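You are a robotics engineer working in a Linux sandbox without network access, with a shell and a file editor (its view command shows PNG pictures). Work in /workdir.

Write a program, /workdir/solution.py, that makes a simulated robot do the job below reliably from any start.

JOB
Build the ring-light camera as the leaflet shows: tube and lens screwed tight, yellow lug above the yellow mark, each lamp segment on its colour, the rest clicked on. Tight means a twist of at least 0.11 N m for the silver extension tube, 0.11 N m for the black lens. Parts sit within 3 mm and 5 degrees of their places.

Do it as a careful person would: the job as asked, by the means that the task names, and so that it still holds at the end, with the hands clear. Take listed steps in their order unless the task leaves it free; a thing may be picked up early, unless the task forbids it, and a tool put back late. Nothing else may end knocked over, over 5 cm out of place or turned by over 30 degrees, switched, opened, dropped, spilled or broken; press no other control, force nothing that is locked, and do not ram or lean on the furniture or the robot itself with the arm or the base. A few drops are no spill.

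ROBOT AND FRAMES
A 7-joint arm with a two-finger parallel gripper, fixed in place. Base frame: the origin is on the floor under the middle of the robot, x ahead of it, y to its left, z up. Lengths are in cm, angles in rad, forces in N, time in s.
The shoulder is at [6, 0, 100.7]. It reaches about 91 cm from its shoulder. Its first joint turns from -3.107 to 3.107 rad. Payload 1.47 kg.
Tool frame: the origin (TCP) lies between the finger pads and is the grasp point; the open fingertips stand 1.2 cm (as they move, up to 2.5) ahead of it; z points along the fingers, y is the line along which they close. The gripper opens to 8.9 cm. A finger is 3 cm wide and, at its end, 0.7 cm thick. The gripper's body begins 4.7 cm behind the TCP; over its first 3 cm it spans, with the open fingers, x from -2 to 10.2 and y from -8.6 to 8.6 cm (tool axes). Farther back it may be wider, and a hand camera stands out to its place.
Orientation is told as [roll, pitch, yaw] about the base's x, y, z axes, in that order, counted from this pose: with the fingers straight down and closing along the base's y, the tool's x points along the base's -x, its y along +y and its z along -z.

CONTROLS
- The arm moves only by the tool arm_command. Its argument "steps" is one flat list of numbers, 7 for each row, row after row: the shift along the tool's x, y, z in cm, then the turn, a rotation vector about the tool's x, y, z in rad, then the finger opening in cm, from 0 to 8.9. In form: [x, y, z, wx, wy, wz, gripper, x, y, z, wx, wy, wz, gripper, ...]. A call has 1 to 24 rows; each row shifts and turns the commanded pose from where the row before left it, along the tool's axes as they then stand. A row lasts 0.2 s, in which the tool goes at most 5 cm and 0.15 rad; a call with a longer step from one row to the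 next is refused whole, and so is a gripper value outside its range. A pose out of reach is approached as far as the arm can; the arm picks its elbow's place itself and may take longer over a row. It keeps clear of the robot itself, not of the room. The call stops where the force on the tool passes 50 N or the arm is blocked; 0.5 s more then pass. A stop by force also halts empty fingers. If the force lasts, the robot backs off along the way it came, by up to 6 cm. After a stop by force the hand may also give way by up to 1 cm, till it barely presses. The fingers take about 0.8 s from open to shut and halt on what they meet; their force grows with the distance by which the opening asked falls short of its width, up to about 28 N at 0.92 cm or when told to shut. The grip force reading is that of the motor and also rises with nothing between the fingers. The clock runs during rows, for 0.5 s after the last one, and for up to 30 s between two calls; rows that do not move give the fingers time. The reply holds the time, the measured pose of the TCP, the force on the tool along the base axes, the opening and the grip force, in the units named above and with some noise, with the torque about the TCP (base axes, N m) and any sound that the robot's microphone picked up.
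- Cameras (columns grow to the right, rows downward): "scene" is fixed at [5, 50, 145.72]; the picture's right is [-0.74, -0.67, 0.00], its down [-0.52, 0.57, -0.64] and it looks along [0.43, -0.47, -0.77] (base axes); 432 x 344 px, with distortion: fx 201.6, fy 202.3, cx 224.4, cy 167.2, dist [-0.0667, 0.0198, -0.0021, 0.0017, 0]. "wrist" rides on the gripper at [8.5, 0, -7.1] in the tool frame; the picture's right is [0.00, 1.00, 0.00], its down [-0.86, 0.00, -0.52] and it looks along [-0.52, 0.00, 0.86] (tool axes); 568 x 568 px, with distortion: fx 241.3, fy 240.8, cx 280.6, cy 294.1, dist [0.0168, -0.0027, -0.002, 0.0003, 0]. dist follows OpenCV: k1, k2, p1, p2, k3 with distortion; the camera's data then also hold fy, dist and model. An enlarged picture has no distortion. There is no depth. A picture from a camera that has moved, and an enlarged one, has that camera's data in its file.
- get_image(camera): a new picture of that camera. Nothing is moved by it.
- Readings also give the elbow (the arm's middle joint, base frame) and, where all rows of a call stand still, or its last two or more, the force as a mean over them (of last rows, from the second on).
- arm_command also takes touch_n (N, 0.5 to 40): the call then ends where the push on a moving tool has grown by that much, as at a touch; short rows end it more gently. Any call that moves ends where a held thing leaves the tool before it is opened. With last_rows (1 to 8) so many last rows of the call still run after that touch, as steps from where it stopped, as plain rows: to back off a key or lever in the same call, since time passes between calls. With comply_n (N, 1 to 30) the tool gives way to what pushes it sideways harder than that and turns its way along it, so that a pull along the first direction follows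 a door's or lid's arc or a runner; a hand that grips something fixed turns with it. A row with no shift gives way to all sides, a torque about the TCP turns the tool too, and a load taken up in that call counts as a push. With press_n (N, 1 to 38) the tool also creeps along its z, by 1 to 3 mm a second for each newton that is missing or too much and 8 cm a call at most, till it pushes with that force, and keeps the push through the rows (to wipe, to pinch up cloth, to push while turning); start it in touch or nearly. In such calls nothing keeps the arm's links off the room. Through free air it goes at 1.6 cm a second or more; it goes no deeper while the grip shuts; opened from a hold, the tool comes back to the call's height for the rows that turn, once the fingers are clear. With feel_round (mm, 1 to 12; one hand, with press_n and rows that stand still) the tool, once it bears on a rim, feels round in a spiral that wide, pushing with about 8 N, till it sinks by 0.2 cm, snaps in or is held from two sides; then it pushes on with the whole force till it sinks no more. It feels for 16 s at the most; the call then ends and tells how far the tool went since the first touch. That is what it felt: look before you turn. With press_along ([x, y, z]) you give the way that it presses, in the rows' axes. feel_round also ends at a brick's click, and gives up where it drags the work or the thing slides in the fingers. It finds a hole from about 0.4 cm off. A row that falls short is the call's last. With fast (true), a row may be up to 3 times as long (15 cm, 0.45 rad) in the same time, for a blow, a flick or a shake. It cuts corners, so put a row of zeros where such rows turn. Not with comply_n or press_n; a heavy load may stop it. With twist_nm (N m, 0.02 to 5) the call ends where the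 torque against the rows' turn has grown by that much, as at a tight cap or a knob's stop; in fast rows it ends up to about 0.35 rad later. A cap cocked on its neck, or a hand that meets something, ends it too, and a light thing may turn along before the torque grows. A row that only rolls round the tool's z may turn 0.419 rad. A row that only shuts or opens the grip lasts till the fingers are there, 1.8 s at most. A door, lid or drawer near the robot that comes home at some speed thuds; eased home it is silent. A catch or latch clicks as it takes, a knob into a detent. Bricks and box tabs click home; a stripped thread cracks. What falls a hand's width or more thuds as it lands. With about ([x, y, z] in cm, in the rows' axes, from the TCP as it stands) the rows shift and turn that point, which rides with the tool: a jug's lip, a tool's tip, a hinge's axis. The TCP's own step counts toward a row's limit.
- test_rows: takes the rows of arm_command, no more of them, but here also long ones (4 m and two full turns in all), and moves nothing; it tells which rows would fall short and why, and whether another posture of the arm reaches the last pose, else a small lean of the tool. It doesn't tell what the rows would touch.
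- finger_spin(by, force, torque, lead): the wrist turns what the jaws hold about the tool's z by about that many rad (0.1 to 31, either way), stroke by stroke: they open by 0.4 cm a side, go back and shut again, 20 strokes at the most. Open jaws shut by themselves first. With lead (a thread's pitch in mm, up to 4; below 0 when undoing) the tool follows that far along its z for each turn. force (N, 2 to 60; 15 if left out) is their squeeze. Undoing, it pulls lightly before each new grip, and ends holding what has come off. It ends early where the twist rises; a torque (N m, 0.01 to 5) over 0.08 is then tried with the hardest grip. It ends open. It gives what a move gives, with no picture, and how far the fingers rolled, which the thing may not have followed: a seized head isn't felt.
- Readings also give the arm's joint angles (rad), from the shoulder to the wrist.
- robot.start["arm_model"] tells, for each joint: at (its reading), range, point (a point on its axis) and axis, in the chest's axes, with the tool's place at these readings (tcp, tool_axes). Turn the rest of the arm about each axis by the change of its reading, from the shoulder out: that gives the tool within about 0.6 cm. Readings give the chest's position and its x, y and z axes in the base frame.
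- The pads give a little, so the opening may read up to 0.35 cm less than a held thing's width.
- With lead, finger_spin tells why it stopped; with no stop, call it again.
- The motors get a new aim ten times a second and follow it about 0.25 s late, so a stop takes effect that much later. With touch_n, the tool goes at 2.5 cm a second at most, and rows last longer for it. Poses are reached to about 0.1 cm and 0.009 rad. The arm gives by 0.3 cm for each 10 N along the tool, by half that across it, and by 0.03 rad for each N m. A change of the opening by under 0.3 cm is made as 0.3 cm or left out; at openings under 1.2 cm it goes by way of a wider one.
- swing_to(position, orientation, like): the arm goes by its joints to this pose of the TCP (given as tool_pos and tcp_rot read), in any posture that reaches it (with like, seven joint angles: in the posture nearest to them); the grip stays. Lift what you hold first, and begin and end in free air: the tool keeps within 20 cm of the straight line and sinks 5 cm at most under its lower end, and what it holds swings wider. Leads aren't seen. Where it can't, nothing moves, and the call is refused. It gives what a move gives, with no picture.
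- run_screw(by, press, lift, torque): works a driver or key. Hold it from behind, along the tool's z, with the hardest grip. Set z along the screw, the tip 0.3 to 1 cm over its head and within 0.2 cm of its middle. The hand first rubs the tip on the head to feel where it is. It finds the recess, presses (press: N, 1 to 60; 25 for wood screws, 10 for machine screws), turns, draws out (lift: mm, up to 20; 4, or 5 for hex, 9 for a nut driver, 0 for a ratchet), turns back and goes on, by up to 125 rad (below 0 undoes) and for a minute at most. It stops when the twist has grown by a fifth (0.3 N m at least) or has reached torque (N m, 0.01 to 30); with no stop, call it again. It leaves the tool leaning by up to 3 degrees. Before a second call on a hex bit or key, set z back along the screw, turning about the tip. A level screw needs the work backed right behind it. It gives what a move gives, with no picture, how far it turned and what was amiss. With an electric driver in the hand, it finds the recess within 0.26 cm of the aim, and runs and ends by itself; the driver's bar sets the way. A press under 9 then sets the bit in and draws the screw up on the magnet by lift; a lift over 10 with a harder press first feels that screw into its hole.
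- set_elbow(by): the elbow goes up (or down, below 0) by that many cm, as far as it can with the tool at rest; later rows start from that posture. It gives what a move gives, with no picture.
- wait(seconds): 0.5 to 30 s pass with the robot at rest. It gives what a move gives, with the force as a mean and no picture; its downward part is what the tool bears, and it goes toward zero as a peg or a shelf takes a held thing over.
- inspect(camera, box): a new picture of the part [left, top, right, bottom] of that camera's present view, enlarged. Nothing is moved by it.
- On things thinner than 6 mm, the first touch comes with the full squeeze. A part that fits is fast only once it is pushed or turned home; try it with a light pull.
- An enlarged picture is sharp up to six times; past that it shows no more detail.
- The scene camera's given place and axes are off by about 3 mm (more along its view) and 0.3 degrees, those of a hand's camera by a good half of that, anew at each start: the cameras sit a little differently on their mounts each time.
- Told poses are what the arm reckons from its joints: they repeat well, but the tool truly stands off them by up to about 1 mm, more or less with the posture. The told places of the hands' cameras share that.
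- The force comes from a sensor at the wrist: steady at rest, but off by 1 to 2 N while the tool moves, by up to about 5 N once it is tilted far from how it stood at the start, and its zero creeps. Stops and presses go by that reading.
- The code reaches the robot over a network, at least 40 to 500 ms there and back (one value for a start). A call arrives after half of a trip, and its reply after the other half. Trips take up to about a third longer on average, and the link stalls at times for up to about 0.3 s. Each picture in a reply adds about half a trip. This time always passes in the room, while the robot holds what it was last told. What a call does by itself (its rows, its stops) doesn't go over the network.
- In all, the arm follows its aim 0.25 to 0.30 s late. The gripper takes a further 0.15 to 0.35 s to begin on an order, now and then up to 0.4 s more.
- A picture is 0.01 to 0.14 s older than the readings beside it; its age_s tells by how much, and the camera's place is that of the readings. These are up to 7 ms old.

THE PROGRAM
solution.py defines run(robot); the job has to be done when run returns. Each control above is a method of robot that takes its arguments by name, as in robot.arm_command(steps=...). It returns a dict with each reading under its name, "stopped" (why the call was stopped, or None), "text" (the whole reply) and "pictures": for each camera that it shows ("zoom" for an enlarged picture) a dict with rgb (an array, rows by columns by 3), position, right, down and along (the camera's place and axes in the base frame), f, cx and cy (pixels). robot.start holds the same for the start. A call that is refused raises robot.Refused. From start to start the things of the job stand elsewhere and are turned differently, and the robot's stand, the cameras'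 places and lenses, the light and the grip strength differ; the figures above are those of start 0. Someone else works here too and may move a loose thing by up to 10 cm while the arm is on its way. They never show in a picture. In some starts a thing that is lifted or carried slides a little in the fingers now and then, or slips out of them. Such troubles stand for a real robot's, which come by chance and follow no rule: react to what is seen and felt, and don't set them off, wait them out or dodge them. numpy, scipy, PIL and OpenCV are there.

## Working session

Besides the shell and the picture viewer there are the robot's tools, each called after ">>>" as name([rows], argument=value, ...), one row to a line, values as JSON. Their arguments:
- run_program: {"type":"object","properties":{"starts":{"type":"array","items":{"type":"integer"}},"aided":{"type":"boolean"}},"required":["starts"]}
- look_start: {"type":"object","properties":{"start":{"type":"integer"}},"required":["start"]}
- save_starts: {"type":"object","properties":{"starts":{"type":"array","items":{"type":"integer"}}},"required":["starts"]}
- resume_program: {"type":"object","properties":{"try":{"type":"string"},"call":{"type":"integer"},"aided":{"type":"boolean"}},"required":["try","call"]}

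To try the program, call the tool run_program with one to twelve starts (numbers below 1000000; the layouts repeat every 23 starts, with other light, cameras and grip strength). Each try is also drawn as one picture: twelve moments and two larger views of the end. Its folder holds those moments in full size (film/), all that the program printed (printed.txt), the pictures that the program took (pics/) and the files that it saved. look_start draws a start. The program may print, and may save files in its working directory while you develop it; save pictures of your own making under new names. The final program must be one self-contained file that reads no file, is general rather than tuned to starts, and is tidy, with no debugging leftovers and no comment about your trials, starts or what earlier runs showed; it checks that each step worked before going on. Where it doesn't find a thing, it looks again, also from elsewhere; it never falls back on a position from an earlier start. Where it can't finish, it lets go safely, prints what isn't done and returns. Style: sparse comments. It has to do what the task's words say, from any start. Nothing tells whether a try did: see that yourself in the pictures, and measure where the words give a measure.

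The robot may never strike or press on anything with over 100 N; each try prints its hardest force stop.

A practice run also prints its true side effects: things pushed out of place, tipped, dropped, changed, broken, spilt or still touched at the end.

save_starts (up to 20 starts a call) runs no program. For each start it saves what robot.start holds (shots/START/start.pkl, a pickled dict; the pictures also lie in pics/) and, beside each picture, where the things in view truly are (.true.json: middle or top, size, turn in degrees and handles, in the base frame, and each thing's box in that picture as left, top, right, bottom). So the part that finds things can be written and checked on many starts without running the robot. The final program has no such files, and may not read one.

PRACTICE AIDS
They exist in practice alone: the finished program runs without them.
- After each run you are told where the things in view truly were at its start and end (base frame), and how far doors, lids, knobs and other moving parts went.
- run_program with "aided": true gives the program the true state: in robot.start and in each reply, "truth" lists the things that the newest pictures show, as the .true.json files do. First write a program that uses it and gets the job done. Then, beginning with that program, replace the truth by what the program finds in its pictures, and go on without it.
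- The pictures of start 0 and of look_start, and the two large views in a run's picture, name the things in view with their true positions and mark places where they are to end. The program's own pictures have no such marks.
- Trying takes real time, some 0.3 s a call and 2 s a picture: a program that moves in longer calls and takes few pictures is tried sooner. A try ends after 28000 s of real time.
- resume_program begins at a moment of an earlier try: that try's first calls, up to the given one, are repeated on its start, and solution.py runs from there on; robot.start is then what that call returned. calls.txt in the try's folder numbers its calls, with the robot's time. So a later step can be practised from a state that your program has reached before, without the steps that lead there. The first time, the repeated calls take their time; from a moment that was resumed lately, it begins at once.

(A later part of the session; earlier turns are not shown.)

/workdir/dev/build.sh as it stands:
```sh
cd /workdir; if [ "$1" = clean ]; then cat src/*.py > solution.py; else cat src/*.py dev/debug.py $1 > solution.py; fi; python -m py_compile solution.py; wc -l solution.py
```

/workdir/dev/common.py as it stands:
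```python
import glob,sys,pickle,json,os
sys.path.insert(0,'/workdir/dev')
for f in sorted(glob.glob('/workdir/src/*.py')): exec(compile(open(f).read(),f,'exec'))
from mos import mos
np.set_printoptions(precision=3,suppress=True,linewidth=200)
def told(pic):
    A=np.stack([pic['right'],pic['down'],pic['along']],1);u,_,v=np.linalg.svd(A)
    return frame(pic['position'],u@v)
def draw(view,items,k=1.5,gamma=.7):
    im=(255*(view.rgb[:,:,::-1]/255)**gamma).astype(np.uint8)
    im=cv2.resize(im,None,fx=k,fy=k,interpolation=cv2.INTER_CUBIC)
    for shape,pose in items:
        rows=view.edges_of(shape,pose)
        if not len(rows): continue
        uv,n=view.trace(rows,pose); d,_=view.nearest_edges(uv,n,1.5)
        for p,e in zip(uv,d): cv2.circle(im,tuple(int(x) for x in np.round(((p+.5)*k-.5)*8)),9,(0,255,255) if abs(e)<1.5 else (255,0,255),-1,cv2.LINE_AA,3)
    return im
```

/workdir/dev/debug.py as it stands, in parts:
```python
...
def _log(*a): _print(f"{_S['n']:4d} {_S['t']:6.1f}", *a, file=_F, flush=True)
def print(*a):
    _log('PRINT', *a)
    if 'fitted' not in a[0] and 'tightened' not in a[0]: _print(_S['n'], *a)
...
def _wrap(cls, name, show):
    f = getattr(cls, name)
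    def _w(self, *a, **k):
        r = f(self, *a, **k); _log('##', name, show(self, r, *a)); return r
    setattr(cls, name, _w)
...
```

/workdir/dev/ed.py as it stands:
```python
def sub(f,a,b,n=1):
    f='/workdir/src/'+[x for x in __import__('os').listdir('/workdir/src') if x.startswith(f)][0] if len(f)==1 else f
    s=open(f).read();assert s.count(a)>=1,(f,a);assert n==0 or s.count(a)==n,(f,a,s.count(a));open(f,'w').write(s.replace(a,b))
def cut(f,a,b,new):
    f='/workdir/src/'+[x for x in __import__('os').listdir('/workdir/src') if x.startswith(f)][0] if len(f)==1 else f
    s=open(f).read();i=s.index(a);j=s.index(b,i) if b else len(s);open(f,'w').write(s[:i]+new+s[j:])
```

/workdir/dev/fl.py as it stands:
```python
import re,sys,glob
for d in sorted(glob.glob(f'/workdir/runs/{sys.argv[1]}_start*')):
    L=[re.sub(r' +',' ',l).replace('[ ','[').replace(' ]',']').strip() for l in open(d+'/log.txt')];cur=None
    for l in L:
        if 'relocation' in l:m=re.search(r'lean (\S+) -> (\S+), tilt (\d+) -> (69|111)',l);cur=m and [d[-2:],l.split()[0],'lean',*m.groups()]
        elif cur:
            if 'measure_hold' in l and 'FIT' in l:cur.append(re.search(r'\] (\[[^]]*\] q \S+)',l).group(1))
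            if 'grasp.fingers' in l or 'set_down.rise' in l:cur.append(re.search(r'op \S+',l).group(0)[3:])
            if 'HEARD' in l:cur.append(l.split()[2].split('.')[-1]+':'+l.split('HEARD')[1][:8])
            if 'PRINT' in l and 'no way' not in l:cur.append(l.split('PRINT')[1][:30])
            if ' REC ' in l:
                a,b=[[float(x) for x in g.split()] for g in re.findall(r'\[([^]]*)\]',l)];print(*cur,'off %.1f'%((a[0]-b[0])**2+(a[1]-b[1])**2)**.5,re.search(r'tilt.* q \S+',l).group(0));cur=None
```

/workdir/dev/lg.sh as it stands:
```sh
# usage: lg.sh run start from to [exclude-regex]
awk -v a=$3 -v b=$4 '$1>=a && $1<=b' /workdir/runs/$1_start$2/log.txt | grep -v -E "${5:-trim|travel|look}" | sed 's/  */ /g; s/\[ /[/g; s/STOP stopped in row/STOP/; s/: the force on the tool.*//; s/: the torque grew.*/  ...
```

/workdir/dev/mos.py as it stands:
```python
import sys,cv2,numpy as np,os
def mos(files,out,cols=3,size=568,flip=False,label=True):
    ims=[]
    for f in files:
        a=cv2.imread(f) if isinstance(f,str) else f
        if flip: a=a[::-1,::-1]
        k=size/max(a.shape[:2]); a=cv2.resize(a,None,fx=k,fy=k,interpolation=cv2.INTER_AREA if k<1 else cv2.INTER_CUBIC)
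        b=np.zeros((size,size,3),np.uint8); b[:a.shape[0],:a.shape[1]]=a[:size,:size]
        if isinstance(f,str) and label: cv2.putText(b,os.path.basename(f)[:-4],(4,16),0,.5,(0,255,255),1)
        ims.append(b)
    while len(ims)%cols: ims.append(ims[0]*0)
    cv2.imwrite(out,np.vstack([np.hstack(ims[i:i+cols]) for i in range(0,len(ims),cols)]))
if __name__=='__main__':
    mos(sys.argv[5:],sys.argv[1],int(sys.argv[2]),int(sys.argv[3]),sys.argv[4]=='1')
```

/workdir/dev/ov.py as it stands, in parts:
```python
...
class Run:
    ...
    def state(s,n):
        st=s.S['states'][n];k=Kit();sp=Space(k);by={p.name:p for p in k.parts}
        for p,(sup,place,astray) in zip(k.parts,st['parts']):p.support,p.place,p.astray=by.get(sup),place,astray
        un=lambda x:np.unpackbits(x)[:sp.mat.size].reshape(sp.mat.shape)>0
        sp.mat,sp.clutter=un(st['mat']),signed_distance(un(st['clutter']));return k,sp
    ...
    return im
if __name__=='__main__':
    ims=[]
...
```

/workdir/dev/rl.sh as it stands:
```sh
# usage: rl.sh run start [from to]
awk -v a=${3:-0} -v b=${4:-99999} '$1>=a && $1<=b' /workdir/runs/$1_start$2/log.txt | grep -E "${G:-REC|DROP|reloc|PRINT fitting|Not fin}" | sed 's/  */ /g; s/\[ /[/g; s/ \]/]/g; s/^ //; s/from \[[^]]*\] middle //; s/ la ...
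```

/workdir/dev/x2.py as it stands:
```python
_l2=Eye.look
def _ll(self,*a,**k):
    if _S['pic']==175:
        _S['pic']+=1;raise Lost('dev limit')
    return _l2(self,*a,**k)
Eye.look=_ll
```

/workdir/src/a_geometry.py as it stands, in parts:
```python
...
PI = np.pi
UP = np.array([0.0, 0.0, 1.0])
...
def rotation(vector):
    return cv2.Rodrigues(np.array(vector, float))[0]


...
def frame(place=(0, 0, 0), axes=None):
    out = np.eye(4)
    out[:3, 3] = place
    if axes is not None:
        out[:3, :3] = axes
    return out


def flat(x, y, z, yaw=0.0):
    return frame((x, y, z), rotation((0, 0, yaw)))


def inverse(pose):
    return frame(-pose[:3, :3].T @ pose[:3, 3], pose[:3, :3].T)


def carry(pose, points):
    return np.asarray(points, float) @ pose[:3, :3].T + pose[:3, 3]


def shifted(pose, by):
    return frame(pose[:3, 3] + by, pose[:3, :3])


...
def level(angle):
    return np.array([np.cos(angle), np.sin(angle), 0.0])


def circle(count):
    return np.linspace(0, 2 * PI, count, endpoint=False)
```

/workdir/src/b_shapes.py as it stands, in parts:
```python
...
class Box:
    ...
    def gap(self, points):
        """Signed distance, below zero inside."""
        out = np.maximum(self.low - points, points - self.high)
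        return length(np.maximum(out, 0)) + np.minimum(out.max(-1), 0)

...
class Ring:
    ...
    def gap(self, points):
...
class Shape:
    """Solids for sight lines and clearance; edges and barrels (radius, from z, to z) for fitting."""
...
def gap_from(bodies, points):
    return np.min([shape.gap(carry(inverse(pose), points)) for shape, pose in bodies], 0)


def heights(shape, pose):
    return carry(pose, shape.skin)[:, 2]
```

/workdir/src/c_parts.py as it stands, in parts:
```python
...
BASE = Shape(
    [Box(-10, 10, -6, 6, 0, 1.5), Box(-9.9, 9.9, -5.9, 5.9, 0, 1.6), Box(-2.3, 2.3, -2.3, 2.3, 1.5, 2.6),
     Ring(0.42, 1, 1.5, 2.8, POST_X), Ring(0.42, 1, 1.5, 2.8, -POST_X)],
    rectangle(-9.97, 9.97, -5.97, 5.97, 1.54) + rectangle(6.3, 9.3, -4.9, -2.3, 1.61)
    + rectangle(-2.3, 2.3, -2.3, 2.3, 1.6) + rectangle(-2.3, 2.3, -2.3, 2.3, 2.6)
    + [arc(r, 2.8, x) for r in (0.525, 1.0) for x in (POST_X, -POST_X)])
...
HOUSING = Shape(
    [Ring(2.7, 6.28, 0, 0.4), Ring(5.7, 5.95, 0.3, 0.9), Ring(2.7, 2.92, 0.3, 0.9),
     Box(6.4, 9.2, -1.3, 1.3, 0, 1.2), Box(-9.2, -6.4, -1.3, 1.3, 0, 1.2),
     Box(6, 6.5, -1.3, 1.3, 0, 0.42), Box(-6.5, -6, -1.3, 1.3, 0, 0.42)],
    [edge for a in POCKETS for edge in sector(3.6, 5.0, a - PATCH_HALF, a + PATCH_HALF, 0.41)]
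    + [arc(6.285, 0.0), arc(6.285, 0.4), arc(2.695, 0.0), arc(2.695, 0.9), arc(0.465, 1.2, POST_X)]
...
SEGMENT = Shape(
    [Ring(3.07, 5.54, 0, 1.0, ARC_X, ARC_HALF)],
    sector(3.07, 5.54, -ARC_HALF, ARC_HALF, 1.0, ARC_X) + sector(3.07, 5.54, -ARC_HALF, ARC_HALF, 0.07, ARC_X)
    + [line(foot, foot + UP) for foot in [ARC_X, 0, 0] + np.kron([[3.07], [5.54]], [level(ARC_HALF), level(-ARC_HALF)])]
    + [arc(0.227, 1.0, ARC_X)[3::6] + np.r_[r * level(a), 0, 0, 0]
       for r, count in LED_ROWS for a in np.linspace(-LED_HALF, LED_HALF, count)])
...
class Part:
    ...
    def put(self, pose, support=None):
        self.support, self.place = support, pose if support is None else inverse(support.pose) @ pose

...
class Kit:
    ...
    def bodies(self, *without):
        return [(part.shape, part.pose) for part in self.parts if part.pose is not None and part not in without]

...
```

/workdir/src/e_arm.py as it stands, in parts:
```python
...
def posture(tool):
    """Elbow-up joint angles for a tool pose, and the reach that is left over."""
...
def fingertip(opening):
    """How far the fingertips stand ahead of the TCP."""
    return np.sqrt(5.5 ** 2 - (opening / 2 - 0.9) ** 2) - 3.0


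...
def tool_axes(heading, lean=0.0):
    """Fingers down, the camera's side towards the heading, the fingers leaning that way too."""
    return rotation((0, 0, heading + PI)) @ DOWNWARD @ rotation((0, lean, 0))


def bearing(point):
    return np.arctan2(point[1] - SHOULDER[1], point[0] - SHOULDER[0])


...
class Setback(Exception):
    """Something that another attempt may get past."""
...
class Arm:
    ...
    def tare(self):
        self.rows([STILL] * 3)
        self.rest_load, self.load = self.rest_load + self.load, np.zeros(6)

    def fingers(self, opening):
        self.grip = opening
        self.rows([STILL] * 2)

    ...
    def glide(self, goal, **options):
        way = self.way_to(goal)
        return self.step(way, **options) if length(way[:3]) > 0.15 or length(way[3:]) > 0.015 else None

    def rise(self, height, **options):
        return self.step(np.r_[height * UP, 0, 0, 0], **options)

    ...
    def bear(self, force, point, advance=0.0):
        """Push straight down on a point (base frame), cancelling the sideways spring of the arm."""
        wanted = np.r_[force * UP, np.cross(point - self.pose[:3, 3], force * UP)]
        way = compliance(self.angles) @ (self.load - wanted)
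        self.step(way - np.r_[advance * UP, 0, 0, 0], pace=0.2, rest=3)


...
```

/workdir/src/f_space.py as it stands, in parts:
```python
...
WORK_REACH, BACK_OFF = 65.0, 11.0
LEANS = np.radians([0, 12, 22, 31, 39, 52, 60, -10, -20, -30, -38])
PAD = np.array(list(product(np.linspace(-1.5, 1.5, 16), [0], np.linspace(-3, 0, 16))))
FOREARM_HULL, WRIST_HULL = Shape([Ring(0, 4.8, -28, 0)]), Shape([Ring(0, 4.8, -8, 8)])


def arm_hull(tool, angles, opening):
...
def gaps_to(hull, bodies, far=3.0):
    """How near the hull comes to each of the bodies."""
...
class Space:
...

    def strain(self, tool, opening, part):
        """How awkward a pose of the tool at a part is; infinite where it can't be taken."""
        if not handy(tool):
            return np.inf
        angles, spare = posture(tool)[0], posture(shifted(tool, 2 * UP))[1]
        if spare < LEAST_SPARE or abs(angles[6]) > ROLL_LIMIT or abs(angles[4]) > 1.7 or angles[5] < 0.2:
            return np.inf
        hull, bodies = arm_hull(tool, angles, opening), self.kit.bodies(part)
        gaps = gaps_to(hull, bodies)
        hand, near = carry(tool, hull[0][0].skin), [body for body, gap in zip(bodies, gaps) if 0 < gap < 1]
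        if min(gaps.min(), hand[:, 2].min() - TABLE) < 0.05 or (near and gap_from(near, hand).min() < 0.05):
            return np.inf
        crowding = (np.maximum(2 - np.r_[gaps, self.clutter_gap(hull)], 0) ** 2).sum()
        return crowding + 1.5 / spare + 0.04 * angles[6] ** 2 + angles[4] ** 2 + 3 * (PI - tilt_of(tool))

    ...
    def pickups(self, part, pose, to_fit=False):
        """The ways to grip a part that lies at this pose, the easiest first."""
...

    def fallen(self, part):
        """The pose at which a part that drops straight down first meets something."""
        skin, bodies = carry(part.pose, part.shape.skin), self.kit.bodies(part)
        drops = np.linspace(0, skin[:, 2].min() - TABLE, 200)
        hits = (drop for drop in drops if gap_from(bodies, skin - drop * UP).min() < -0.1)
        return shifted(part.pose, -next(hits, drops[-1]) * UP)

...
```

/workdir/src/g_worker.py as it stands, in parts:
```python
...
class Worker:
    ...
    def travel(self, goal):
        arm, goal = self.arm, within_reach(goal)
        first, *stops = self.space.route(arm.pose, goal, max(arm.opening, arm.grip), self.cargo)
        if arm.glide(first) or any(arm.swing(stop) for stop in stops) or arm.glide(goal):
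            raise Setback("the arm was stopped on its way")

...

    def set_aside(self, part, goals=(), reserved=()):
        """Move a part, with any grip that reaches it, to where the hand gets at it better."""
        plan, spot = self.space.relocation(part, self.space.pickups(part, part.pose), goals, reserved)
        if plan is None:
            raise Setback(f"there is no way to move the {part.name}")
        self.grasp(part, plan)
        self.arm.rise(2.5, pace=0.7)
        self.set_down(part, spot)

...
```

>>> run_program(starts=[88,84,89], aided=true)

```text
start 88: the program ran to its end; ended at 421 s after 188 calls; force stops 0; side effects: none; picture: runs/048_start88/film.png
truly, at the start (base frame, cm): camera base middle [70.2, -15.0, 75.4], turned -99.0 degrees; ring housing middle [71.3, -40.6, 74.6], turned -87.0 degrees; white lamp segment middle [59.2, -34.4, 74.5], turned 172.0 degrees; blue lamp segment middle [50.7, -21.3, 74.5], turned 91.0 degrees; red lamp segment middle [48.0, -34.2, 74.5], turned -131.0 degrees; green lamp segment middle [58.8, -44.6, 74.5], turned 87.0 degrees; blue camera middle [47.8, -3.9, 76.2], turned -56.0 degrees; silver extension tube middle [56.9, -1.2, 75.2], turned -58.0 degrees; black lens middle [68.7, 29.9, 76.3], turned 96.0 degrees; brass-rimmed filter middle [62.6, 20.4, 74.6], turned 76.0 degrees; pillar middle [67.6, 5.5, 80.9], turned -90.0 degrees; pillar middle [67.6, 0.5, 80.9], turned -90.0 degrees; white diffuser ring middle [87.9, 10.2, 74.8], turned -162.0 degrees
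truly, at the end (base frame, cm): camera base middle [68.6, -15.1, 75.4], turned -99.0 degrees; ring housing middle [52.2, 10.7, 74.6], turned 85.0 degrees; white lamp segment middle [59.2, -34.4, 74.5], turned 172.0 degrees; blue lamp segment middle [50.7, -21.3, 74.5], turned 91.0 degrees; red lamp segment middle [48.0, -34.2, 74.5], turned -131.0 degrees; green lamp segment middle [58.8, -44.6, 74.5], turned 87.0 degrees; blue camera middle [47.8, -3.9, 76.2], turned -56.0 degrees; silver extension tube middle [56.9, -1.2, 75.2], turned -58.0 degrees; black lens middle [68.7, 29.9, 76.3], turned 96.0 degrees; brass-rimmed filter middle [62.6, 20.4, 74.6], turned 76.0 degrees; pillar middle [67.6, 5.5, 80.9], turned -90.0 degrees; pillar middle [67.6, 0.5, 80.9], turned -90.0 degrees; white diffuser ring middle [87.9, 10.2, 74.8], turned -162.0 degrees
77 ring housing tilt 180
115 ring housing tilt 0
146 ring housing tilt 179
184 ring housing tilt 0
185 The ring-light camera is built.
calls 185 t 421.3

start 84: the program ran to its end; ended at 562 s after 214 calls; force stops 0; side effects: none; picture: runs/048_start84/film.png
truly, at the start (base frame, cm): camera base middle [40.5, 22.9, 75.4], turned 40.0 degrees; ring housing middle [72.1, 15.5, 74.6], turned -78.0 degrees; white lamp segment middle [60.4, 26.7, 74.5], turned 170.0 degrees; blue lamp segment middle [27.8, 40.5, 74.5], turned -107.0 degrees; red lamp segment middle [52.4, -0.4, 74.5], turned -68.0 degrees; green lamp segment middle [74.3, -6.7, 74.5], turned 124.0 degrees; blue camera middle [41.0, 53.9, 76.2], turned -20.0 degrees; silver extension tube middle [55.2, 43.5, 75.2], turned 28.0 degrees; black lens middle [18.2, 36.3, 76.3], turned -134.0 degrees; brass-rimmed filter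 middle [18.2, 48.1, 74.6], turned 178.0 degrees; pillar middle [36.8, 44.6, 80.9], turned -45.0 degrees; pillar middle [40.4, 41.1, 80.9], turned -45.0 degrees; white diffuser ring middle [27.3, 62.1, 74.8], turned -63.0 degrees
truly, at the end (base frame, cm): camera base middle [40.5, 22.9, 75.4], turned 40.0 degrees; ring housing middle [62.9, 13.8, 74.6], turned -32.0 degrees; white lamp segment middle [60.4, 26.7, 74.5], turned 170.0 degrees; blue lamp segment middle [27.8, 40.5, 74.5], turned -107.0 degrees; red lamp segment middle [52.4, -0.4, 74.5], turned -68.0 degrees; green lamp segment middle [74.3, -6.7, 74.5], turned 124.0 degrees; blue camera middle [41.0, 53.9, 76.2], turned -20.0 degrees; silver extension tube middle [55.2, 43.5, 75.2], turned 28.0 degrees; black lens middle [18.2, 36.3, 76.3], turned -134.0 degrees; brass-rimmed filter middle [18.2, 48.1, 74.6], turned 178.0 degrees; pillar middle [36.8, 44.6, 80.9], turned -45.0 degrees; pillar middle [40.4, 41.1, 80.9], turned -45.0 degrees; white diffuser ring middle [27.3, 62.1, 74.8], turned -63.0 degrees
108 ring housing tilt 180
145 ring housing tilt 0
174 ring housing tilt 179
211 ring housing tilt 0
212 The ring-light camera is built.
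calls 212 t 562.0

start 89: the program ran to its end; ended at 380 s after 166 calls; force stops 0; side effects: none; picture: runs/048_start89/film.png
truly, at the start (base frame, cm): camera base middle [58.7, 22.5, 75.4], turned -139.0 degrees; ring housing middle [91.0, 1.3, 74.6], turned -151.0 degrees; white lamp segment middle [73.8, 8.8, 74.5], turned -175.0 degrees; blue lamp segment middle [74.9, 18.3, 74.5], turned 48.0 degrees; red lamp segment middle [59.2, -6.5, 74.5], turned 121.0 degrees; green lamp segment middle [71.4, -10.6, 74.5], turned -57.0 degrees; blue camera middle [58.6, 5.8, 76.2], turned -13.0 degrees; silver extension tube middle [38.9, 26.8, 75.2], turned 117.0 degrees; black lens middle [31.6, 29.8, 76.3], turned 76.0 degrees; brass-rimmed filter middle [47.7, 47.2, 74.6], turned 80.0 degrees; pillar middle [47.4, 34.0, 80.9], turned -45.0 degrees; pillar middle [51.0, 30.5, 80.9], turned -45.0 degrees; white diffuser ring middle [27.2, 41.3, 74.8], turned 135.0 degrees
truly, at the end (base frame, cm): camera base middle [58.7, 22.5, 75.4], turned -139.0 degrees; ring housing middle [41.8, 15.4, 74.6], turned -31.0 degrees; white lamp segment middle [73.8, 8.8, 74.5], turned -175.0 degrees; blue lamp segment middle [74.9, 18.3, 74.5], turned 48.0 degrees; red lamp segment middle [59.2, -6.5, 74.5], turned 121.0 degrees; green lamp segment middle [71.4, -10.6, 74.5], turned -57.0 degrees; blue camera middle [58.6, 5.8, 76.2], turned -13.0 degrees; silver extension tube middle [38.9, 26.8, 75.2], turned 117.0 degrees; black lens middle [31.6, 29.8, 76.3], turned 76.0 degrees; brass-rimmed filter middle [47.7, 47.2, 74.6], turned 80.0 degrees; pillar middle [47.4, 34.0, 80.9], turned -45.0 degrees; pillar middle [51.0, 30.5, 80.9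], turned -45.0 degrees; white diffuser ring middle [27.2, 41.3, 74.8], turned 135.0 degrees
61 ring housing tilt 179
98 ring housing tilt 0
128 ring housing tilt 179
165 ring housing tilt 0
166 The ring-light camera is built.
calls 166 t 379.8
```

```bash
cd /workdir/dev && python fl.py 048
```

```text
84 33 lean 60 -51 0 111 5.47 3.56 [-2.4 2.2 1.9] q 0.94 3.12 off 3.2 tilt 141 q 0.00
84 81 lean 60 -51 0 111 5.47 3.6 [-1.6 4.2 -3.9] q 0.95 3.21 off 1.2 tilt 180 q 0.86
84 118 lean 60 -51 179 69 5.52 3.72 [0.3 -0.8 -2.] q 0.92 3.68 off 1.8 tilt 2 q 0.92
84 148 lean 60 -51 0 111 5.47 3.56 [0.7 -0.5 -0.4] q 0.91 3.56 off 1.6 tilt 179 q 0.87
84 183 lean 60 -51 179 69 5.47 3.68 [0.1 0.8 0.6] q 0.84 3.68 off 3.1 tilt 1 q 0.93
88 48 lean 60 -51 0 111 5.52 3.6 [-2.5 3.2 -2.5] q 0.93 3.21 off 0.7 tilt 180 q 0.88
88 87 lean 60 -51 180 69 5.52 3.77 [0.5 0.5 4.1] q 0.92 3.64 off 1.7 tilt 0 q 0.93
88 118 lean 60 -51 0 111 5.45 3.6 [1.5 0.2 -0.5] q 0.89 3.6 off 1.3 tilt 179 q 0.83
88 155 lean 60 -51 180 69 5.47 3.68 [-0. 0.2 -0.3] q 0.90 3.68 off 3.2 tilt 2 q 0.91
89 32 lean 60 -51 0 111 5.48 3.56 [-1.8 0.5 0.3] q 0.90 3.56 off 1.3 tilt 179 q 0.82
89 70 lean 60 -51 179 69 5.48 3.72 [1. -0.8 -2.4] q 0.80 3.69 off 1.7 tilt 0 q 0.92
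89 101 lean 60 -51 0 111 5.52 3.56 [1.6 -0. -0.8] q 0.89 3.56 off 1.2 tilt 179 q 0.87
89 137 lean 60 -51 179 69 5.48 3.64 [0.1 0.2 0.1] q 0.84 3.64 off 3.1 tilt 0 q 0.92
```

```bash
cd /workdir/dev && nproc && cat > t13.py <<'E'
from ov import *
from multiprocessing import Pool
def case(a):
    tag,name,seed=a;R=Run(tag);rng=np.random.default_rng(seed)
    idx={'tube':1,'lens':2,'filter':3,'pillar':5,'segment':7}[name]
    n=[n for n in sorted(R.S['states']) if R.S['states'][n]['fitted']==idx][0];k,sp=R.state(n)
    part={'pillar':k.pillars[1],'segment':k.segments['white']}.get(name) or getattr(k,name)
    while 1:
        lie=rotation((0,rng.choice({'pillar':[PI/2],'lens':[PI/2,PI]}.get(name,[0,PI])),0))
        pose=frame(axes=rotation(rng.uniform(0,7)*UP)@lie);pose=shifted(pose,-carry(pose,part.shape.middle)*[1,1,0]+[rng.uniform(-10,10),rng.uniform(-6,6),1.61-heights(part.shape,pose).min()])
        w=k.base.pose@pose;dense=np.vstack([carry(w,part.shape.skin),carry(w,part.shape.edges[:,:3])]+([carry(w,np.arange(0,12,.3)[:,None]*UP+.8*level(a)) for a in circle(4)] if name=='pillar' else []))
        if gap_from(k.bodies(part),dense).min()>-0.02 and part.shape.gap(carry(inverse(w),carry(k.base.pose,BASE.skin))).min()>-0.02:break
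    part.put(w);return k,sp,part,pose
def one(a):
    k,sp,part,pose=case(a);return a,len(sp.pickups(part,part.pose))
if __name__=='__main__':
    cv2.setNumThreads(1)
    jobs=[(f'045_{72+i%12}',name,i) for name in ('tube','lens','filter','pillar','segment') for i in range(60)]
    res=Pool(os.cpu_count()).map(one,jobs);pickle.dump([a for a,n in res if not n],open('/tmp/wedged.pkl','wb'))
    for name in ('tube','lens','filter','pillar','segment'):print(name,sum(n==0 for a,n in res if a[1]==name),'of 60')
E
time python t13.py
```

```text
2
tube 0 of 60
lens 0 of 60
filter 1 of 60
pillar 2 of 60
segment 26 of 60
real	1m33.741s
user	2m59.223s
sys	0m1.313s
```

```bash
cd /workdir/dev && python - <<'E'
from ed import *
sub('f','-30, -38])','-30, -38, -47])')
E
cat > t14.py <<'E'
from t13 import *
im=np.full((560,1400,3),255,np.uint8);left=[]
for i,a in enumerate(pickle.load(open('/tmp/wedged.pkl','rb'))):
    k,sp,part,pose=case(a);n=len(sp.pickups(part,part.pose));o=np.array([85+175*(i%8),70+140*(i//8)])
    if not n:left.append(a)
    T=flat(0,0,0,-bearing(k.base.middle))@frame(-k.base.middle)
    for s,p in k.bodies(part)+[(part.shape,part.pose)]:
        for u in carry(T@p,s.skin):
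            if abs(u[0])<14 and abs(u[1])<11:cv2.circle(im,tuple(int(x) for x in o+6*u[:2]*[1,-1]),1,((0,160,0) if n else (0,0,255)) if p is part.pose else (170,170,170),-1)
cv2.imwrite('/tmp/a.png',im);print(len(left));pickle.dump(left,open('/tmp/left.pkl','wb'))
E
python t14.py
```

```text
29
```

View /tmp/a.png

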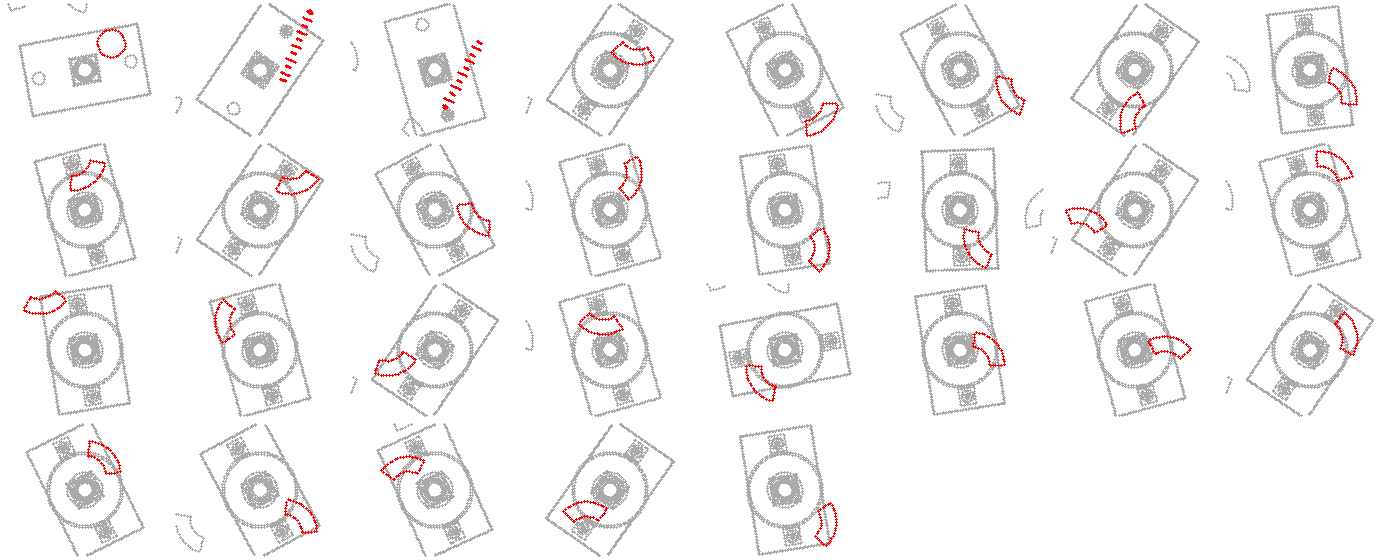

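```bash
cd /workdir/dev && python - <<'E'
from ed import *
sub('f','-30, -38, -47])','-30, -38])')
sub('f','''Shape([Ring(0, 4.8, -8, 8)])
''','''Shape([Ring(0, 4.8, -8, 8)])
UNDER_HOUSING = Shape([Ring(0, 6.6, -11, 0), Box(-9.5, 9.5, -1.6, 1.6, -11, 0)])
''')
sub('f','def strain(self, tool, opening, part):','def strain(self, tool, opening, part, from_above=True):')
sub('f','''        gaps = gaps_to(hull, bodies)
        hand, near''','''        if from_above:
            bodies += [(UNDER_HOUSING, pose) for shape, pose in bodies if shape is HOUSING and pose[2, 3] > tool[2, 3]]
        gaps = gaps_to(hull, bodies)
        hand, near''')
sub('f','''    def fallen(self''','''    def drag(self, part):
        """For a part that no grip reaches: a pose with the shut fingertips on its top, and a way that draws it out."""
        bodies, skin, tools = self.kit.bodies(part), carry(part.pose, part.shape.skin) + 0.3 * UP, []
        for place in {(grip.x, grip.y, (grip.low + grip.high) / 2) for grip in part.rest.grips}:
            column = carry(part.pose, place) + np.linspace(0, 5 * UP, 50)
            top = column[np.argmax(gap_from([(part.shape, part.pose)], column) > 0)]
            tools += [frame(top, tool_axes(heading, lean)) @ frame((1.5 * np.sign(lean), 0, -fingertip(0)))
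                      for heading, lean in product(circle(16), LEANS[::2])]

        def hindrance(way):
            snag = -min(gap_from(bodies, skin + np.linspace(0, way, 15)[:, None]).min(), 0)
            return 20 * snag - gap_from(bodies, part.middle + way + 9 * UP)

        def effort(tool, way):
            outside = self.strain(shifted(tool, way), 0, part)
            inside = [shifted(tool, share * way + lift * UP) for share, lift in product((0, 0.3, 0.6), (0, 1))]
            return outside + sum(self.strain(pose, 0, part, False) for pose in inside if outside < np.inf)

        for way in sorted((7 * level(a) for a in circle(24)), key=hindrance)[:10]:
            tool = min(tools, key=lambda tool: effort(tool, way))
            if effort(tool, way) < np.inf:
                return tool, way
        raise Setback(f"there is no way to move the {part.name}")

    def fallen(self''')
sub('g','''        if plan is None:
            raise Setback(f"there is no way to move the {part.name}")
''','''        if plan is None:
            return self.draw_out(part)
''')
sub('g','''    def set_aside(self''','''    def draw_out(self, part):
        """Come in just over a part that no grip reaches, bear lightly on it and go back the same way."""
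        arm, (tool, way) = self.arm, self.space.drag(part)
        arm.fingers(0)
        self.travel(shifted(tool, way + UP))
        outside, part.astray = arm.pose, True
        if not arm.glide(shifted(tool, UP), pace=0.5, touch_n=4):
            arm.tare()
            arm.rise(-1.3, pace=0.12, touch_n=2.5)
            arm.bear(4, carry(arm.pose, fingertip(0) * UP))
            part.put(shifted(part.pose, 0.7 * way))
        if arm.glide(shifted(outside, (arm.pose[2, 3] - outside[2, 3]) * UP), pace=0.4, touch_n=10):
            arm.rise(1.0)
        arm.glide(outside, pace=0.5, touch_n=10)

    def set_aside(self''')
E
cat > t15.py <<'E'
from t13 import *
import time
def one(a):
    k,sp,part,pose=case(a);t=time.time()
    try:tool,way=sp.drag(part)
    except Setback:return a[1][:3]+' NONE'
    part.put(shifted(part.pose,0.7*way));return '%s l%.0f n%d %.0fs'%(a[1][:3],np.degrees(np.arcsin(tool[2,0])),len(sp.pickups(part,part.pose)),time.time()-t)
cv2.setNumThreads(1);print(*Pool(2).map(one,pickle.load(open('/tmp/left.pkl','rb'))),sep=' | ')
E
time python t15.py
```

```text
fil l-20 n65 2s | pil l60 n58 6s | pil l60 n19 2s | seg NONE | seg l60 n12 3s | seg NONE | seg l-38 n30 3s | seg NONE | seg l60 n8 3s | seg NONE | seg NONE | seg l60 n9 6s | seg l60 n46 2s | seg l39 n31 3s | seg l-20 n20 3s | seg l60 n20 2s | seg l-20 n85 4s | seg l-20 n23 4s | seg l-38 n8 3s | seg NONE | seg l-38 n47 4s | seg NONE | seg l60 n1 2s | seg NONE | seg l-38 n13 3s | seg NONE | seg l-38 n6 3s | seg NONE | seg l60 n55 6s
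real	1m40.296s
user	2m51.365s
sys	0m0.245s
```

```bash
cd /workdir/dev && python - <<'E'
from ed import *
sub('f','''        for way in sorted((7 * level(a) for a in circle(24)), key=hindrance)[:10]:
''','''        tools = [tool for tool in tools if self.strain(tool, 0, part, False) < np.inf]
        for way in sorted((far * level(a) for far in (4, 7) for a in circle(24)), key=hindrance)[:28]:
''')
sub('f','product(circle(16), LEANS[::2])','product(circle(24), LEANS)')
E
time python t15.py
```

```text
multiprocessing.pool.RemoteTraceback: 
"""
Traceback (most recent call last):
  File "/workdir/dev/t15.py", line 5, in one
    try:tool,way=sp.drag(part)
                 ~~~~~~~^^^^^^
  File "/workdir/src/f_space.py", line 225, in drag
    tool = min(tools, key=lambda tool: effort(tool, way))
ValueError: min() iterable argument is empty
"""

The above exception was the direct cause of the following exception:

Traceback (most recent call last):
  File "/workdir/dev/t15.py", line 8, in <module>
    cv2.setNumThreads(1);print(*Pool(2).map(one,pickle.load(open('/tmp/left.pkl','rb'))),sep=' | ')
                                ~~~~~~~~~~~^^^^^^^^^^^^^^^^^^^^^^^^^^^^^^^^^^^^^^^^^^^^^
ValueError: min() iterable argument is empty

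real	0m38.173s
user	1m11.569s
sys	0m0.188s
```

```bash
cd /workdir/dev && python - <<'E'
from ed import *
sub('f','''            tool = min(tools, key=lambda tool: effort(tool, way))
            if effort(tool, way) < np.inf:
                return tool, way
''','''            efforts = [effort(tool, way) for tool in tools]
            if np.isfinite(efforts).any():
                return tools[np.argmin(efforts)], way
''')
E
time python t15.py
```

```text
fil l-30 n68 1s | pil l60 n118 3s | pil l60 n19 3s | seg NONE | seg l52 n12 2s | seg l60 n6 2s | seg l-30 n30 3s | seg NONE | seg l52 n8 3s | seg NONE | seg l-20 n0 3s | seg l60 n9 2s | seg l-38 n46 2s | seg l-38 n31 4s | seg l-20 n20 5s | seg l60 n20 3s | seg l-10 n85 5s | seg l-20 n23 4s | seg l-30 n8 3s | seg NONE | seg l-30 n47 5s | seg NONE | seg l60 n1 4s | seg NONE | seg l52 n13 3s | seg l52 n8 3s | seg l-38 n6 4s | seg NONE | seg l60 n75 3s
real	0m44.381s
user	1m24.029s
sys	0m0.203s
```

```bash
cd /workdir/dev && cat > x5.py <<'E'
# ---- segments let go over a corner of the base plate
_dropped=[]
_travel=Worker.travel
def _tr(self,goal):
    a,part,base=self.arm,self.cargo,self.kit.base
    if part and part.name not in _dropped and any(f.name=='offer' for f in traceback.extract_stack()):
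        _dropped.append(part.name)
        p=sorted((carry(base.pose,(x,y,15.5)) for x in (-7.3,7.3) for y in (-4.2,4.2)),key=reach_to)[len(_dropped)%2]
        poses=[flat(*p,y) for y in circle(12)]
        pose=max(poses,key=lambda q:gap_from([(UNDER_HOUSING,self.kit.housing.pose)],carry(q,SEGMENT.skin)-8*UP).min()-9*(abs(posture(q@inverse(part.place))[0][6])>2.7))
        _travel(self,pose@inverse(part.place));a.rise(-4.5,pace=0.5,touch_n=3)
        lo,a.least_opening=a.least_opening,0;a.fingers(a.opening+0.6)
        _log('DROP',part.name,part.pose[:3,3]);a.rise(3.0);a.least_opening=lo;a.fingers(0)
    _travel(self,goal)
Worker.travel=_tr
E
sed -n '/^_td=/,$p' x3.py >> x5.py; cat >> debug.py <<'E'
_wrap(Space, 'drag', lambda s, r, part: 'relocation lean %.0f way %s' % (np.degrees(np.arcsin(r[0][2, 0])), r[1][:2]))
E
for s in 72 74 76; do grep -m1 "STATE white" ../runs/045_start$s/log.txt; done; python res.py $(for s in 72 74 76; do echo 045_$s:$(grep -m1 "STATE white" ../runs/045_start$s/log.txt | awk '{print $1}'):3; done); cd ..; sh dev/build.sh "dev/x2.py dev/x5.py dev/state.py"
```

```text
 413  739.1 STATE white lamp segment
 451  649.0 STATE white lamp segment
 537  818.0 STATE white lamp segment
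1879 solution.py
```

>>> resume_program(try="045_start72", call=413, aided=true)

```text
start 72: the program ran to its end; ended at 1070 s after 144 calls; force stops 1, the hardest at 50 N; side effects: none; picture: runs/049_start72/film.png
truly, at the start (base frame, cm): camera base middle [52.3, 4.2, 75.4], turned -83.0 degrees; ring housing middle [50.7, -15.4, 74.6], turned 174.0 degrees; white lamp segment middle [43.9, -28.2, 74.5], turned -93.0 degrees; blue lamp segment middle [52.3, -36.7, 74.5], turned 59.0 degrees; red lamp segment middle [65.1, 5.6, 74.5], turned 160.0 degrees; green lamp segment middle [37.6, 5.2, 74.5], turned 127.0 degrees; blue camera middle [47.7, 26.7, 76.2], turned -109.0 degrees; silver extension tube middle [37.1, 15.5, 75.2], turned -114.0 degrees; black lens middle [41.2, 24.3, 76.3], turned 170.0 degrees; brass-rimmed filter middle [46.2, 45.4, 74.6], turned -59.0 degrees; pillar middle [57.6, 25.5, 80.9], turned -90.0 degrees; pillar middle [57.6, 20.5, 80.9], turned -90.0 degrees; white diffuser ring middle [59.6, 45.2, 74.8], turned 124.0 degrees
truly, at the end (base frame, cm): camera base middle [52.3, 4.2, 75.4], turned -83.0 degrees; ring housing middle [53.4, 4.4, 87.2], turned -75.0 degrees; white lamp segment middle [50.6, -18.2, 75.6], turned -121.0 degrees; blue lamp segment middle [52.3, -36.7, 74.5], turned 59.0 degrees; red lamp segment middle [65.1, 5.6, 74.5], turned 160.0 degrees; green lamp segment middle [37.6, 5.2, 74.5], turned 127.0 degrees; blue camera middle [52.3, 4.2, 78.0], turned 97.0 degrees; brass-rimmed filter middle [52.3, 4.2, 86.4], turned -111.0 degrees; pillar middle [51.3, 12.0, 81.9], turned -53.0 degrees; pillar middle [53.3, -3.5, 81.9], turned 158.0 degrees; white diffuser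 ring middle [59.6, 45.2, 74.8], turned 124.0 degrees
433 fitting the white lamp segment: it slipped out of the fingers
446 fitting the white lamp segment: the arm was stopped on its way
470 fitting the white lamp segment: it slipped out of the fingers
552 fitting the white lamp segment: the fingers missed it
552 Stopped: dev limit.
553 standing clear: the arm was stopped on its way
556 Not done: fitting the diffuser, fitting the white lamp segment, fitting the blue lamp segment, fitting the red lamp segment, fitting the green lamp segment.
calls 556 t 1070.2
```

>>> resume_program(try="045_start74", call=451, aided=true)

```text
start 74: the program ran to its end; ended at 1297 s after 358 calls; force stops 0; side effects: none; picture: runs/050_start74/film.png
truly, at the start (base frame, cm): camera base middle [56.5, 19.5, 75.4], turned -54.0 degrees; ring housing middle [78.9, 8.9, 74.6], turned -53.0 degrees; white lamp segment middle [62.1, -8.3, 74.5], turned 43.0 degrees; blue lamp segment middle [66.9, 2.1, 74.5], turned 166.0 degrees; red lamp segment middle [53.9, 1.5, 74.5], turned -88.0 degrees; green lamp segment middle [74.1, -5.2, 74.5], turned 15.0 degrees; blue camera middle [45.9, 13.2, 76.2], turned 42.0 degrees; silver extension tube middle [38.7, 28.1, 75.2], turned -115.0 degrees; black lens middle [37.4, 20.9, 76.3], turned -35.0 degrees; brass-rimmed filter middle [56.7, 37.6, 74.6], turned -10.0 degrees; pillar middle [43.9, 37.6, 80.9], turned -45.0 degrees; pillar middle [47.4, 34.0, 80.9], turned -45.0 degrees; white diffuser ring middle [35.9, 47.8, 74.8], turned -36.0 degrees
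truly, at the end (base frame, cm): camera base middle [56.5, 19.5, 75.4], turned -54.0 degrees; ring housing middle [56.5, 19.4, 87.2], turned -54.0 degrees; white lamp segment middle [60.5, 18.8, 87.8], turned -3.0 degrees; blue lamp segment middle [57.2, 23.3, 87.5], turned 80.0 degrees; red lamp segment middle [52.6, 20.0, 87.5], turned 171.0 degrees; green lamp segment middle [74.1, -5.2, 74.5], turned 15.0 degrees; blue camera middle [56.5, 19.5, 78.0], turned 36.0 degrees; silver extension tube middle [56.5, 19.5, 81.0], turned 165.0 degrees; black lens middle [56.5, 19.5, 84.1], turned -58.0 degrees; brass-rimmed filter middle [56.5, 19.5, 86.4], turned 144.0 degrees; pillar middle [51.9, 25.7, 81.9], turned -114.0 degrees; pillar middle [61.1, 13.2, 81.9], turned -54.0 degrees; white diffuser ring middle [35.9, 47.8, 74.8], turned -36.0 degrees
469 fitting the white lamp segment: it slipped out of the fingers
552 white lamp segment: done
570 fitting the blue lamp segment: it slipped out of the fingers
656 blue lamp segment: done
674 fitting the red lamp segment: it slipped out of the fingers
693 fitting the red lamp segment: the fingers missed it
732 fitting the red lamp segment: the fingers missed it
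808 red lamp segment: done
809 Not done: fitting the diffuser, fitting the green lamp segment.
calls 809 t 1296.8
```

```bash
cd /workdir; ls runs | tail -2; sh dev/rl.sh 049 72 | cut -c1-100; sh dev/rl.sh 050 74 | cut -c1-100
```

```text
049_start72
050_start74
431 DROP white [49.2 -3.56 86.3]
433 white: it slipped out of the fingers
444 REC white [49.22 -3.43 76.09] tilt 1 q 0.82 8.1s
444 RELOC lean 52 -> 52, tilt 0 -> 0 at [49.5 -12.5] cost 9.8
446 white: the arm was stopped on its way
459 REC white [49.22 -3.45 76.23] tilt 0 q 0.85 8.4s
459 RELOC lean 52 -> 52, tilt 0 -> 0 at [49.5 -12.5] cost 9.5
470 white: it slipped out of the fingers
481 REC white [52.8 -6.94 86.45] tilt 104 q 0.18 12.6s
499 REC white [56.34 -1.69 86.23] tilt 143 q 0.21 9.0s
508 REC white [49.36 -27.93 74.59] tilt 179 q 0.88 9.7s
508 RELOC lean -30 -> 59, tilt 179 -> 90 at [51. -18.5] cost 2.1
536 REC white [50.91 -18.19 75.72] tilt 90 q 0.74 13.1s
545 REC white [50.93 -18.2 75.7] tilt 90 q 0.72 12.2s
545 RELOC lean -29 -> 60, tilt 90 -> 0 at [51. -17.] cost 2.3
552 white: the fingers missed it
467 DROP white [57.34 11.09 86.96]
469 white: it slipped out of the fingers
480 REC white [57.19 10.96 76.2] tilt 1 q 0.81 7.9s
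480 RELOC None
480 ## drag relocation lean -30 way [-1.81 -6.76]
498 REC white [56.33 7.46 75.51] tilt 43 q 0.89 9.5s
498 RELOC lean -20 -> 22, tilt 43 -> 0 at [36. 20.5] cost 3.1
529 REC white [36.08 20.56 74.51] tilt 1 q 0.87 10.1s
568 DROP blue [48.58 22.81 86.66]
570 blue: it slipped out of the fingers
581 REC blue [48.44 22.89 76.17] tilt 1 q 0.85 10.0s
581 RELOC None
581 ## drag relocation lean -20 way [-7. 0.]
600 REC blue [47.1 22.95 76.25] tilt 179 q 0.79 12.8s
600 RELOC lean -38 -> -39, tilt 179 -> 180 at [34.5 25.] cost 7.6
629 REC blue [34.59 24.56 74.61] tilt 0 q 0.92 16.2s
672 DROP red [57.35 11.12 86.35]
674 red: it slipped out of the fingers
685 REC red [57.32 11.18 76.25] tilt 1 q 0.88 10.3s
685 RELOC lean 60 -> 60, tilt 0 -> 0 at [52.5 4.] cost 22.9
693 red: the fingers missed it
706 REC red [57.94 10.87 76.17] tilt 0 q 0.76 9.2s
706 RELOC None
706 ## drag relocation lean -20 way [-1.81 -6.76]
725 REC red [57.44 9.38 76.19] tilt 0 q 0.86 10.3s
725 RELOC lean 60 -> 60, tilt 0 -> 0 at [57. 2.5] cost 7.9
732 red: the fingers missed it
745 REC red [57.66 11.09 76.13] tilt 0 q 0.80 8.6s
745 RELOC None
745 ## drag relocation lean -20 way [-1.81 -6.76]
763 REC red [56.88 9.46 76.17] tilt 0 q 0.86 9.1s
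763 RELOC lean -20 -> -20, tilt 0 -> 0 at [52.5 4.] cost 4.4
```

```bash
cd /workdir; W=110 sh dev/lg.sh 049 72 445 448 "look|PRINT"; echo; W=110 sh dev/lg.sh 049 72 460 470 "look|PRINT"; echo;  W=110 sh dev/lg.sh 049 72 546 556 "look|PRINT"; echo; grep -E "FIT (check|measure) (SEGMENT|HOUSING)|sink" runs/050_start74/log.txt | grep -v offer | sed 's/  */ /g' | cut -d' ' -f2,4- | cut -c1-110 | grep -E "check|HOUS|sink"
```

```text
445 _tr.travel.swing [48.88 -3.85 91.61] W [0 1 2 -11 12 -4] op 1.19 q7 -2.20 
446 _tr.travel.glide [48.96 -4.24 87.03] W [0 1 2 -17 14 -4] op 1.19 q7 -2.37 STOP 4
447 _rc.recover.fingers [48.89 -4.19 86.98] W [-1 1 1 -14 17 3] op 2.35 q7 -2.36 
448 _rc.recover.glide [48.91 -4.26 91.05] W [0 1 2 -13 13 -4] op 2.41 q7 -2.23 
448 STATE white lamp segment

460 _tr.travel.swing [48.89 -3.84 93.23] W [0 1 2 -12 12 -5] op 2.41 q7 -2.15 
461 _tr.travel.glide [48.89 -3.9 82.69] W [0 1 2 -12 13 -2] op 2.41 q7 -2.50 
462 set_aside.grasp.fingers [48.92 -3.89 82.8 ] W [0 1 2 -12 12 -3] op 8.84 q7 -2.49 
464 FIT measure SEGMENT [49.19 -3.53 75.68] -120.4 d [-0.03 -0.08 -0.04] [0.1 0.1 0. ] q 0.82 0.1s
465 set_aside.grasp.glide [48.87 -3.93 79.65] W [0 1 2 -16 15 -3] op 8.84 q7 -2.59 
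466 set_aside.grasp.glide [48.9 -3.99 78.15] W [0 1 2 -14 11 -4] op 8.84 q7 -2.64 
467 set_aside.grasp.fingers [48.91 -3.99 78.19] W [0 1 2 -13 15 -1] op 7.21 q7 -2.64 
468 fetch.set_aside.rise [48.86 -3.93 80.63] W [0 1 2 -11 13 -1] op 7.21 q7 -2.57 
469 _tr.travel.glide [48.79 -4.06 93.58] W [0 1 2 -14 11 -4] op 7.21 q7 -2.13 
470 _tr.travel.swing [52.06 -7.09 94.91] W [-2 -1 -1 29 2 -6] op 3.33 q7 -2.32 STOP the held thing left the to

546 _tr.travel.swing [51.81 -18.64 83.99] W [0 0 1 6 3 0] op 8.47 q7 -1.06 
547 set_aside.grasp.fingers [51.77 -18.63 83.97] W [0 0 1 1 6 2] op 8.87 q7 -1.06 
549 FIT measure SEGMENT [50.71 -18.66 75.65] 83.2 d [0.03 -0.03 -0.06] [-0.7 -0.1 0.1] q 0.85 0.1s
550 set_aside.grasp.glide [51.74 -18.64 80.97] W [0 0 1 -3 6 5] op 8.87 q7 -1.01 
551 set_aside.grasp.glide [51.21 -18.39 77.66] W [0 0 1 -3 11 2] op 8.87 q7 -0.98 
552 set_aside.grasp.fingers [51.49 -18.39 78.36] W [-1 1 10 21 47 3] op 6.09 q7 -0.99 
553 _tr.travel.glide [51.24 -18.41 82.14] W [0 0 1 -2 8 2] op 0.0 q7 -1.02 STOP 2: the held thing left the too
554 _rc.recover.fingers [51.25 -18.4 82.14] W [0 0 1 -4 13 1] op 1.19 q7 -1.02 
555 _rc.recover.glide [51.25 -18.38 86.14] W [0 0 1 -2 8 3] op 1.19 q7 -1.06 
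556 _tr.travel.swing [41.14 -14.34 106.73] W [0 0 1 -1 0 2] op 1.19 q7 0.01 

542 FIT measure HOUSING [56.43 19.53 86.63] -53.7 d [ 0.01 0.06 -0.04] [-0. 0. -0.] q 0.80 0.2s
547 ## sink white lamp segment True over rest 0.00
552 FIT check SEGMENT [60.34 18.93 87.06] -8.8 d [ 0.03 -0.01 0.04] [ 0. -0. -0.1] q 0.80 1.4s
641 FIT measure HOUSING [56.38 19.37 86.6 ] -53.6 d [-0.05 -0.16 -0.03] [-0. -0. 0.] q 0.82 0.2s
651 ## sink blue lamp segment True over rest 0.04
656 FIT check SEGMENT [57.05 23.27 87.08] 81.6 d [ 0.03 -0.07 0.08] [-0. 0. 0.2] q 0.88 0.1s
798 FIT measure HOUSING [56.42 19.46 86.61] -53.7 d [0.04 0.09 0.01] [-0. -0. -0.] q 0.78 2.4s
803 ## sink red lamp segment True over rest -0.00
808 FIT check SEGMENT [52.5 20.03 87.06] 171.4 d [0.03 0.02 0.05] [-0. 0. 0.1] q 0.84 0.1s
```

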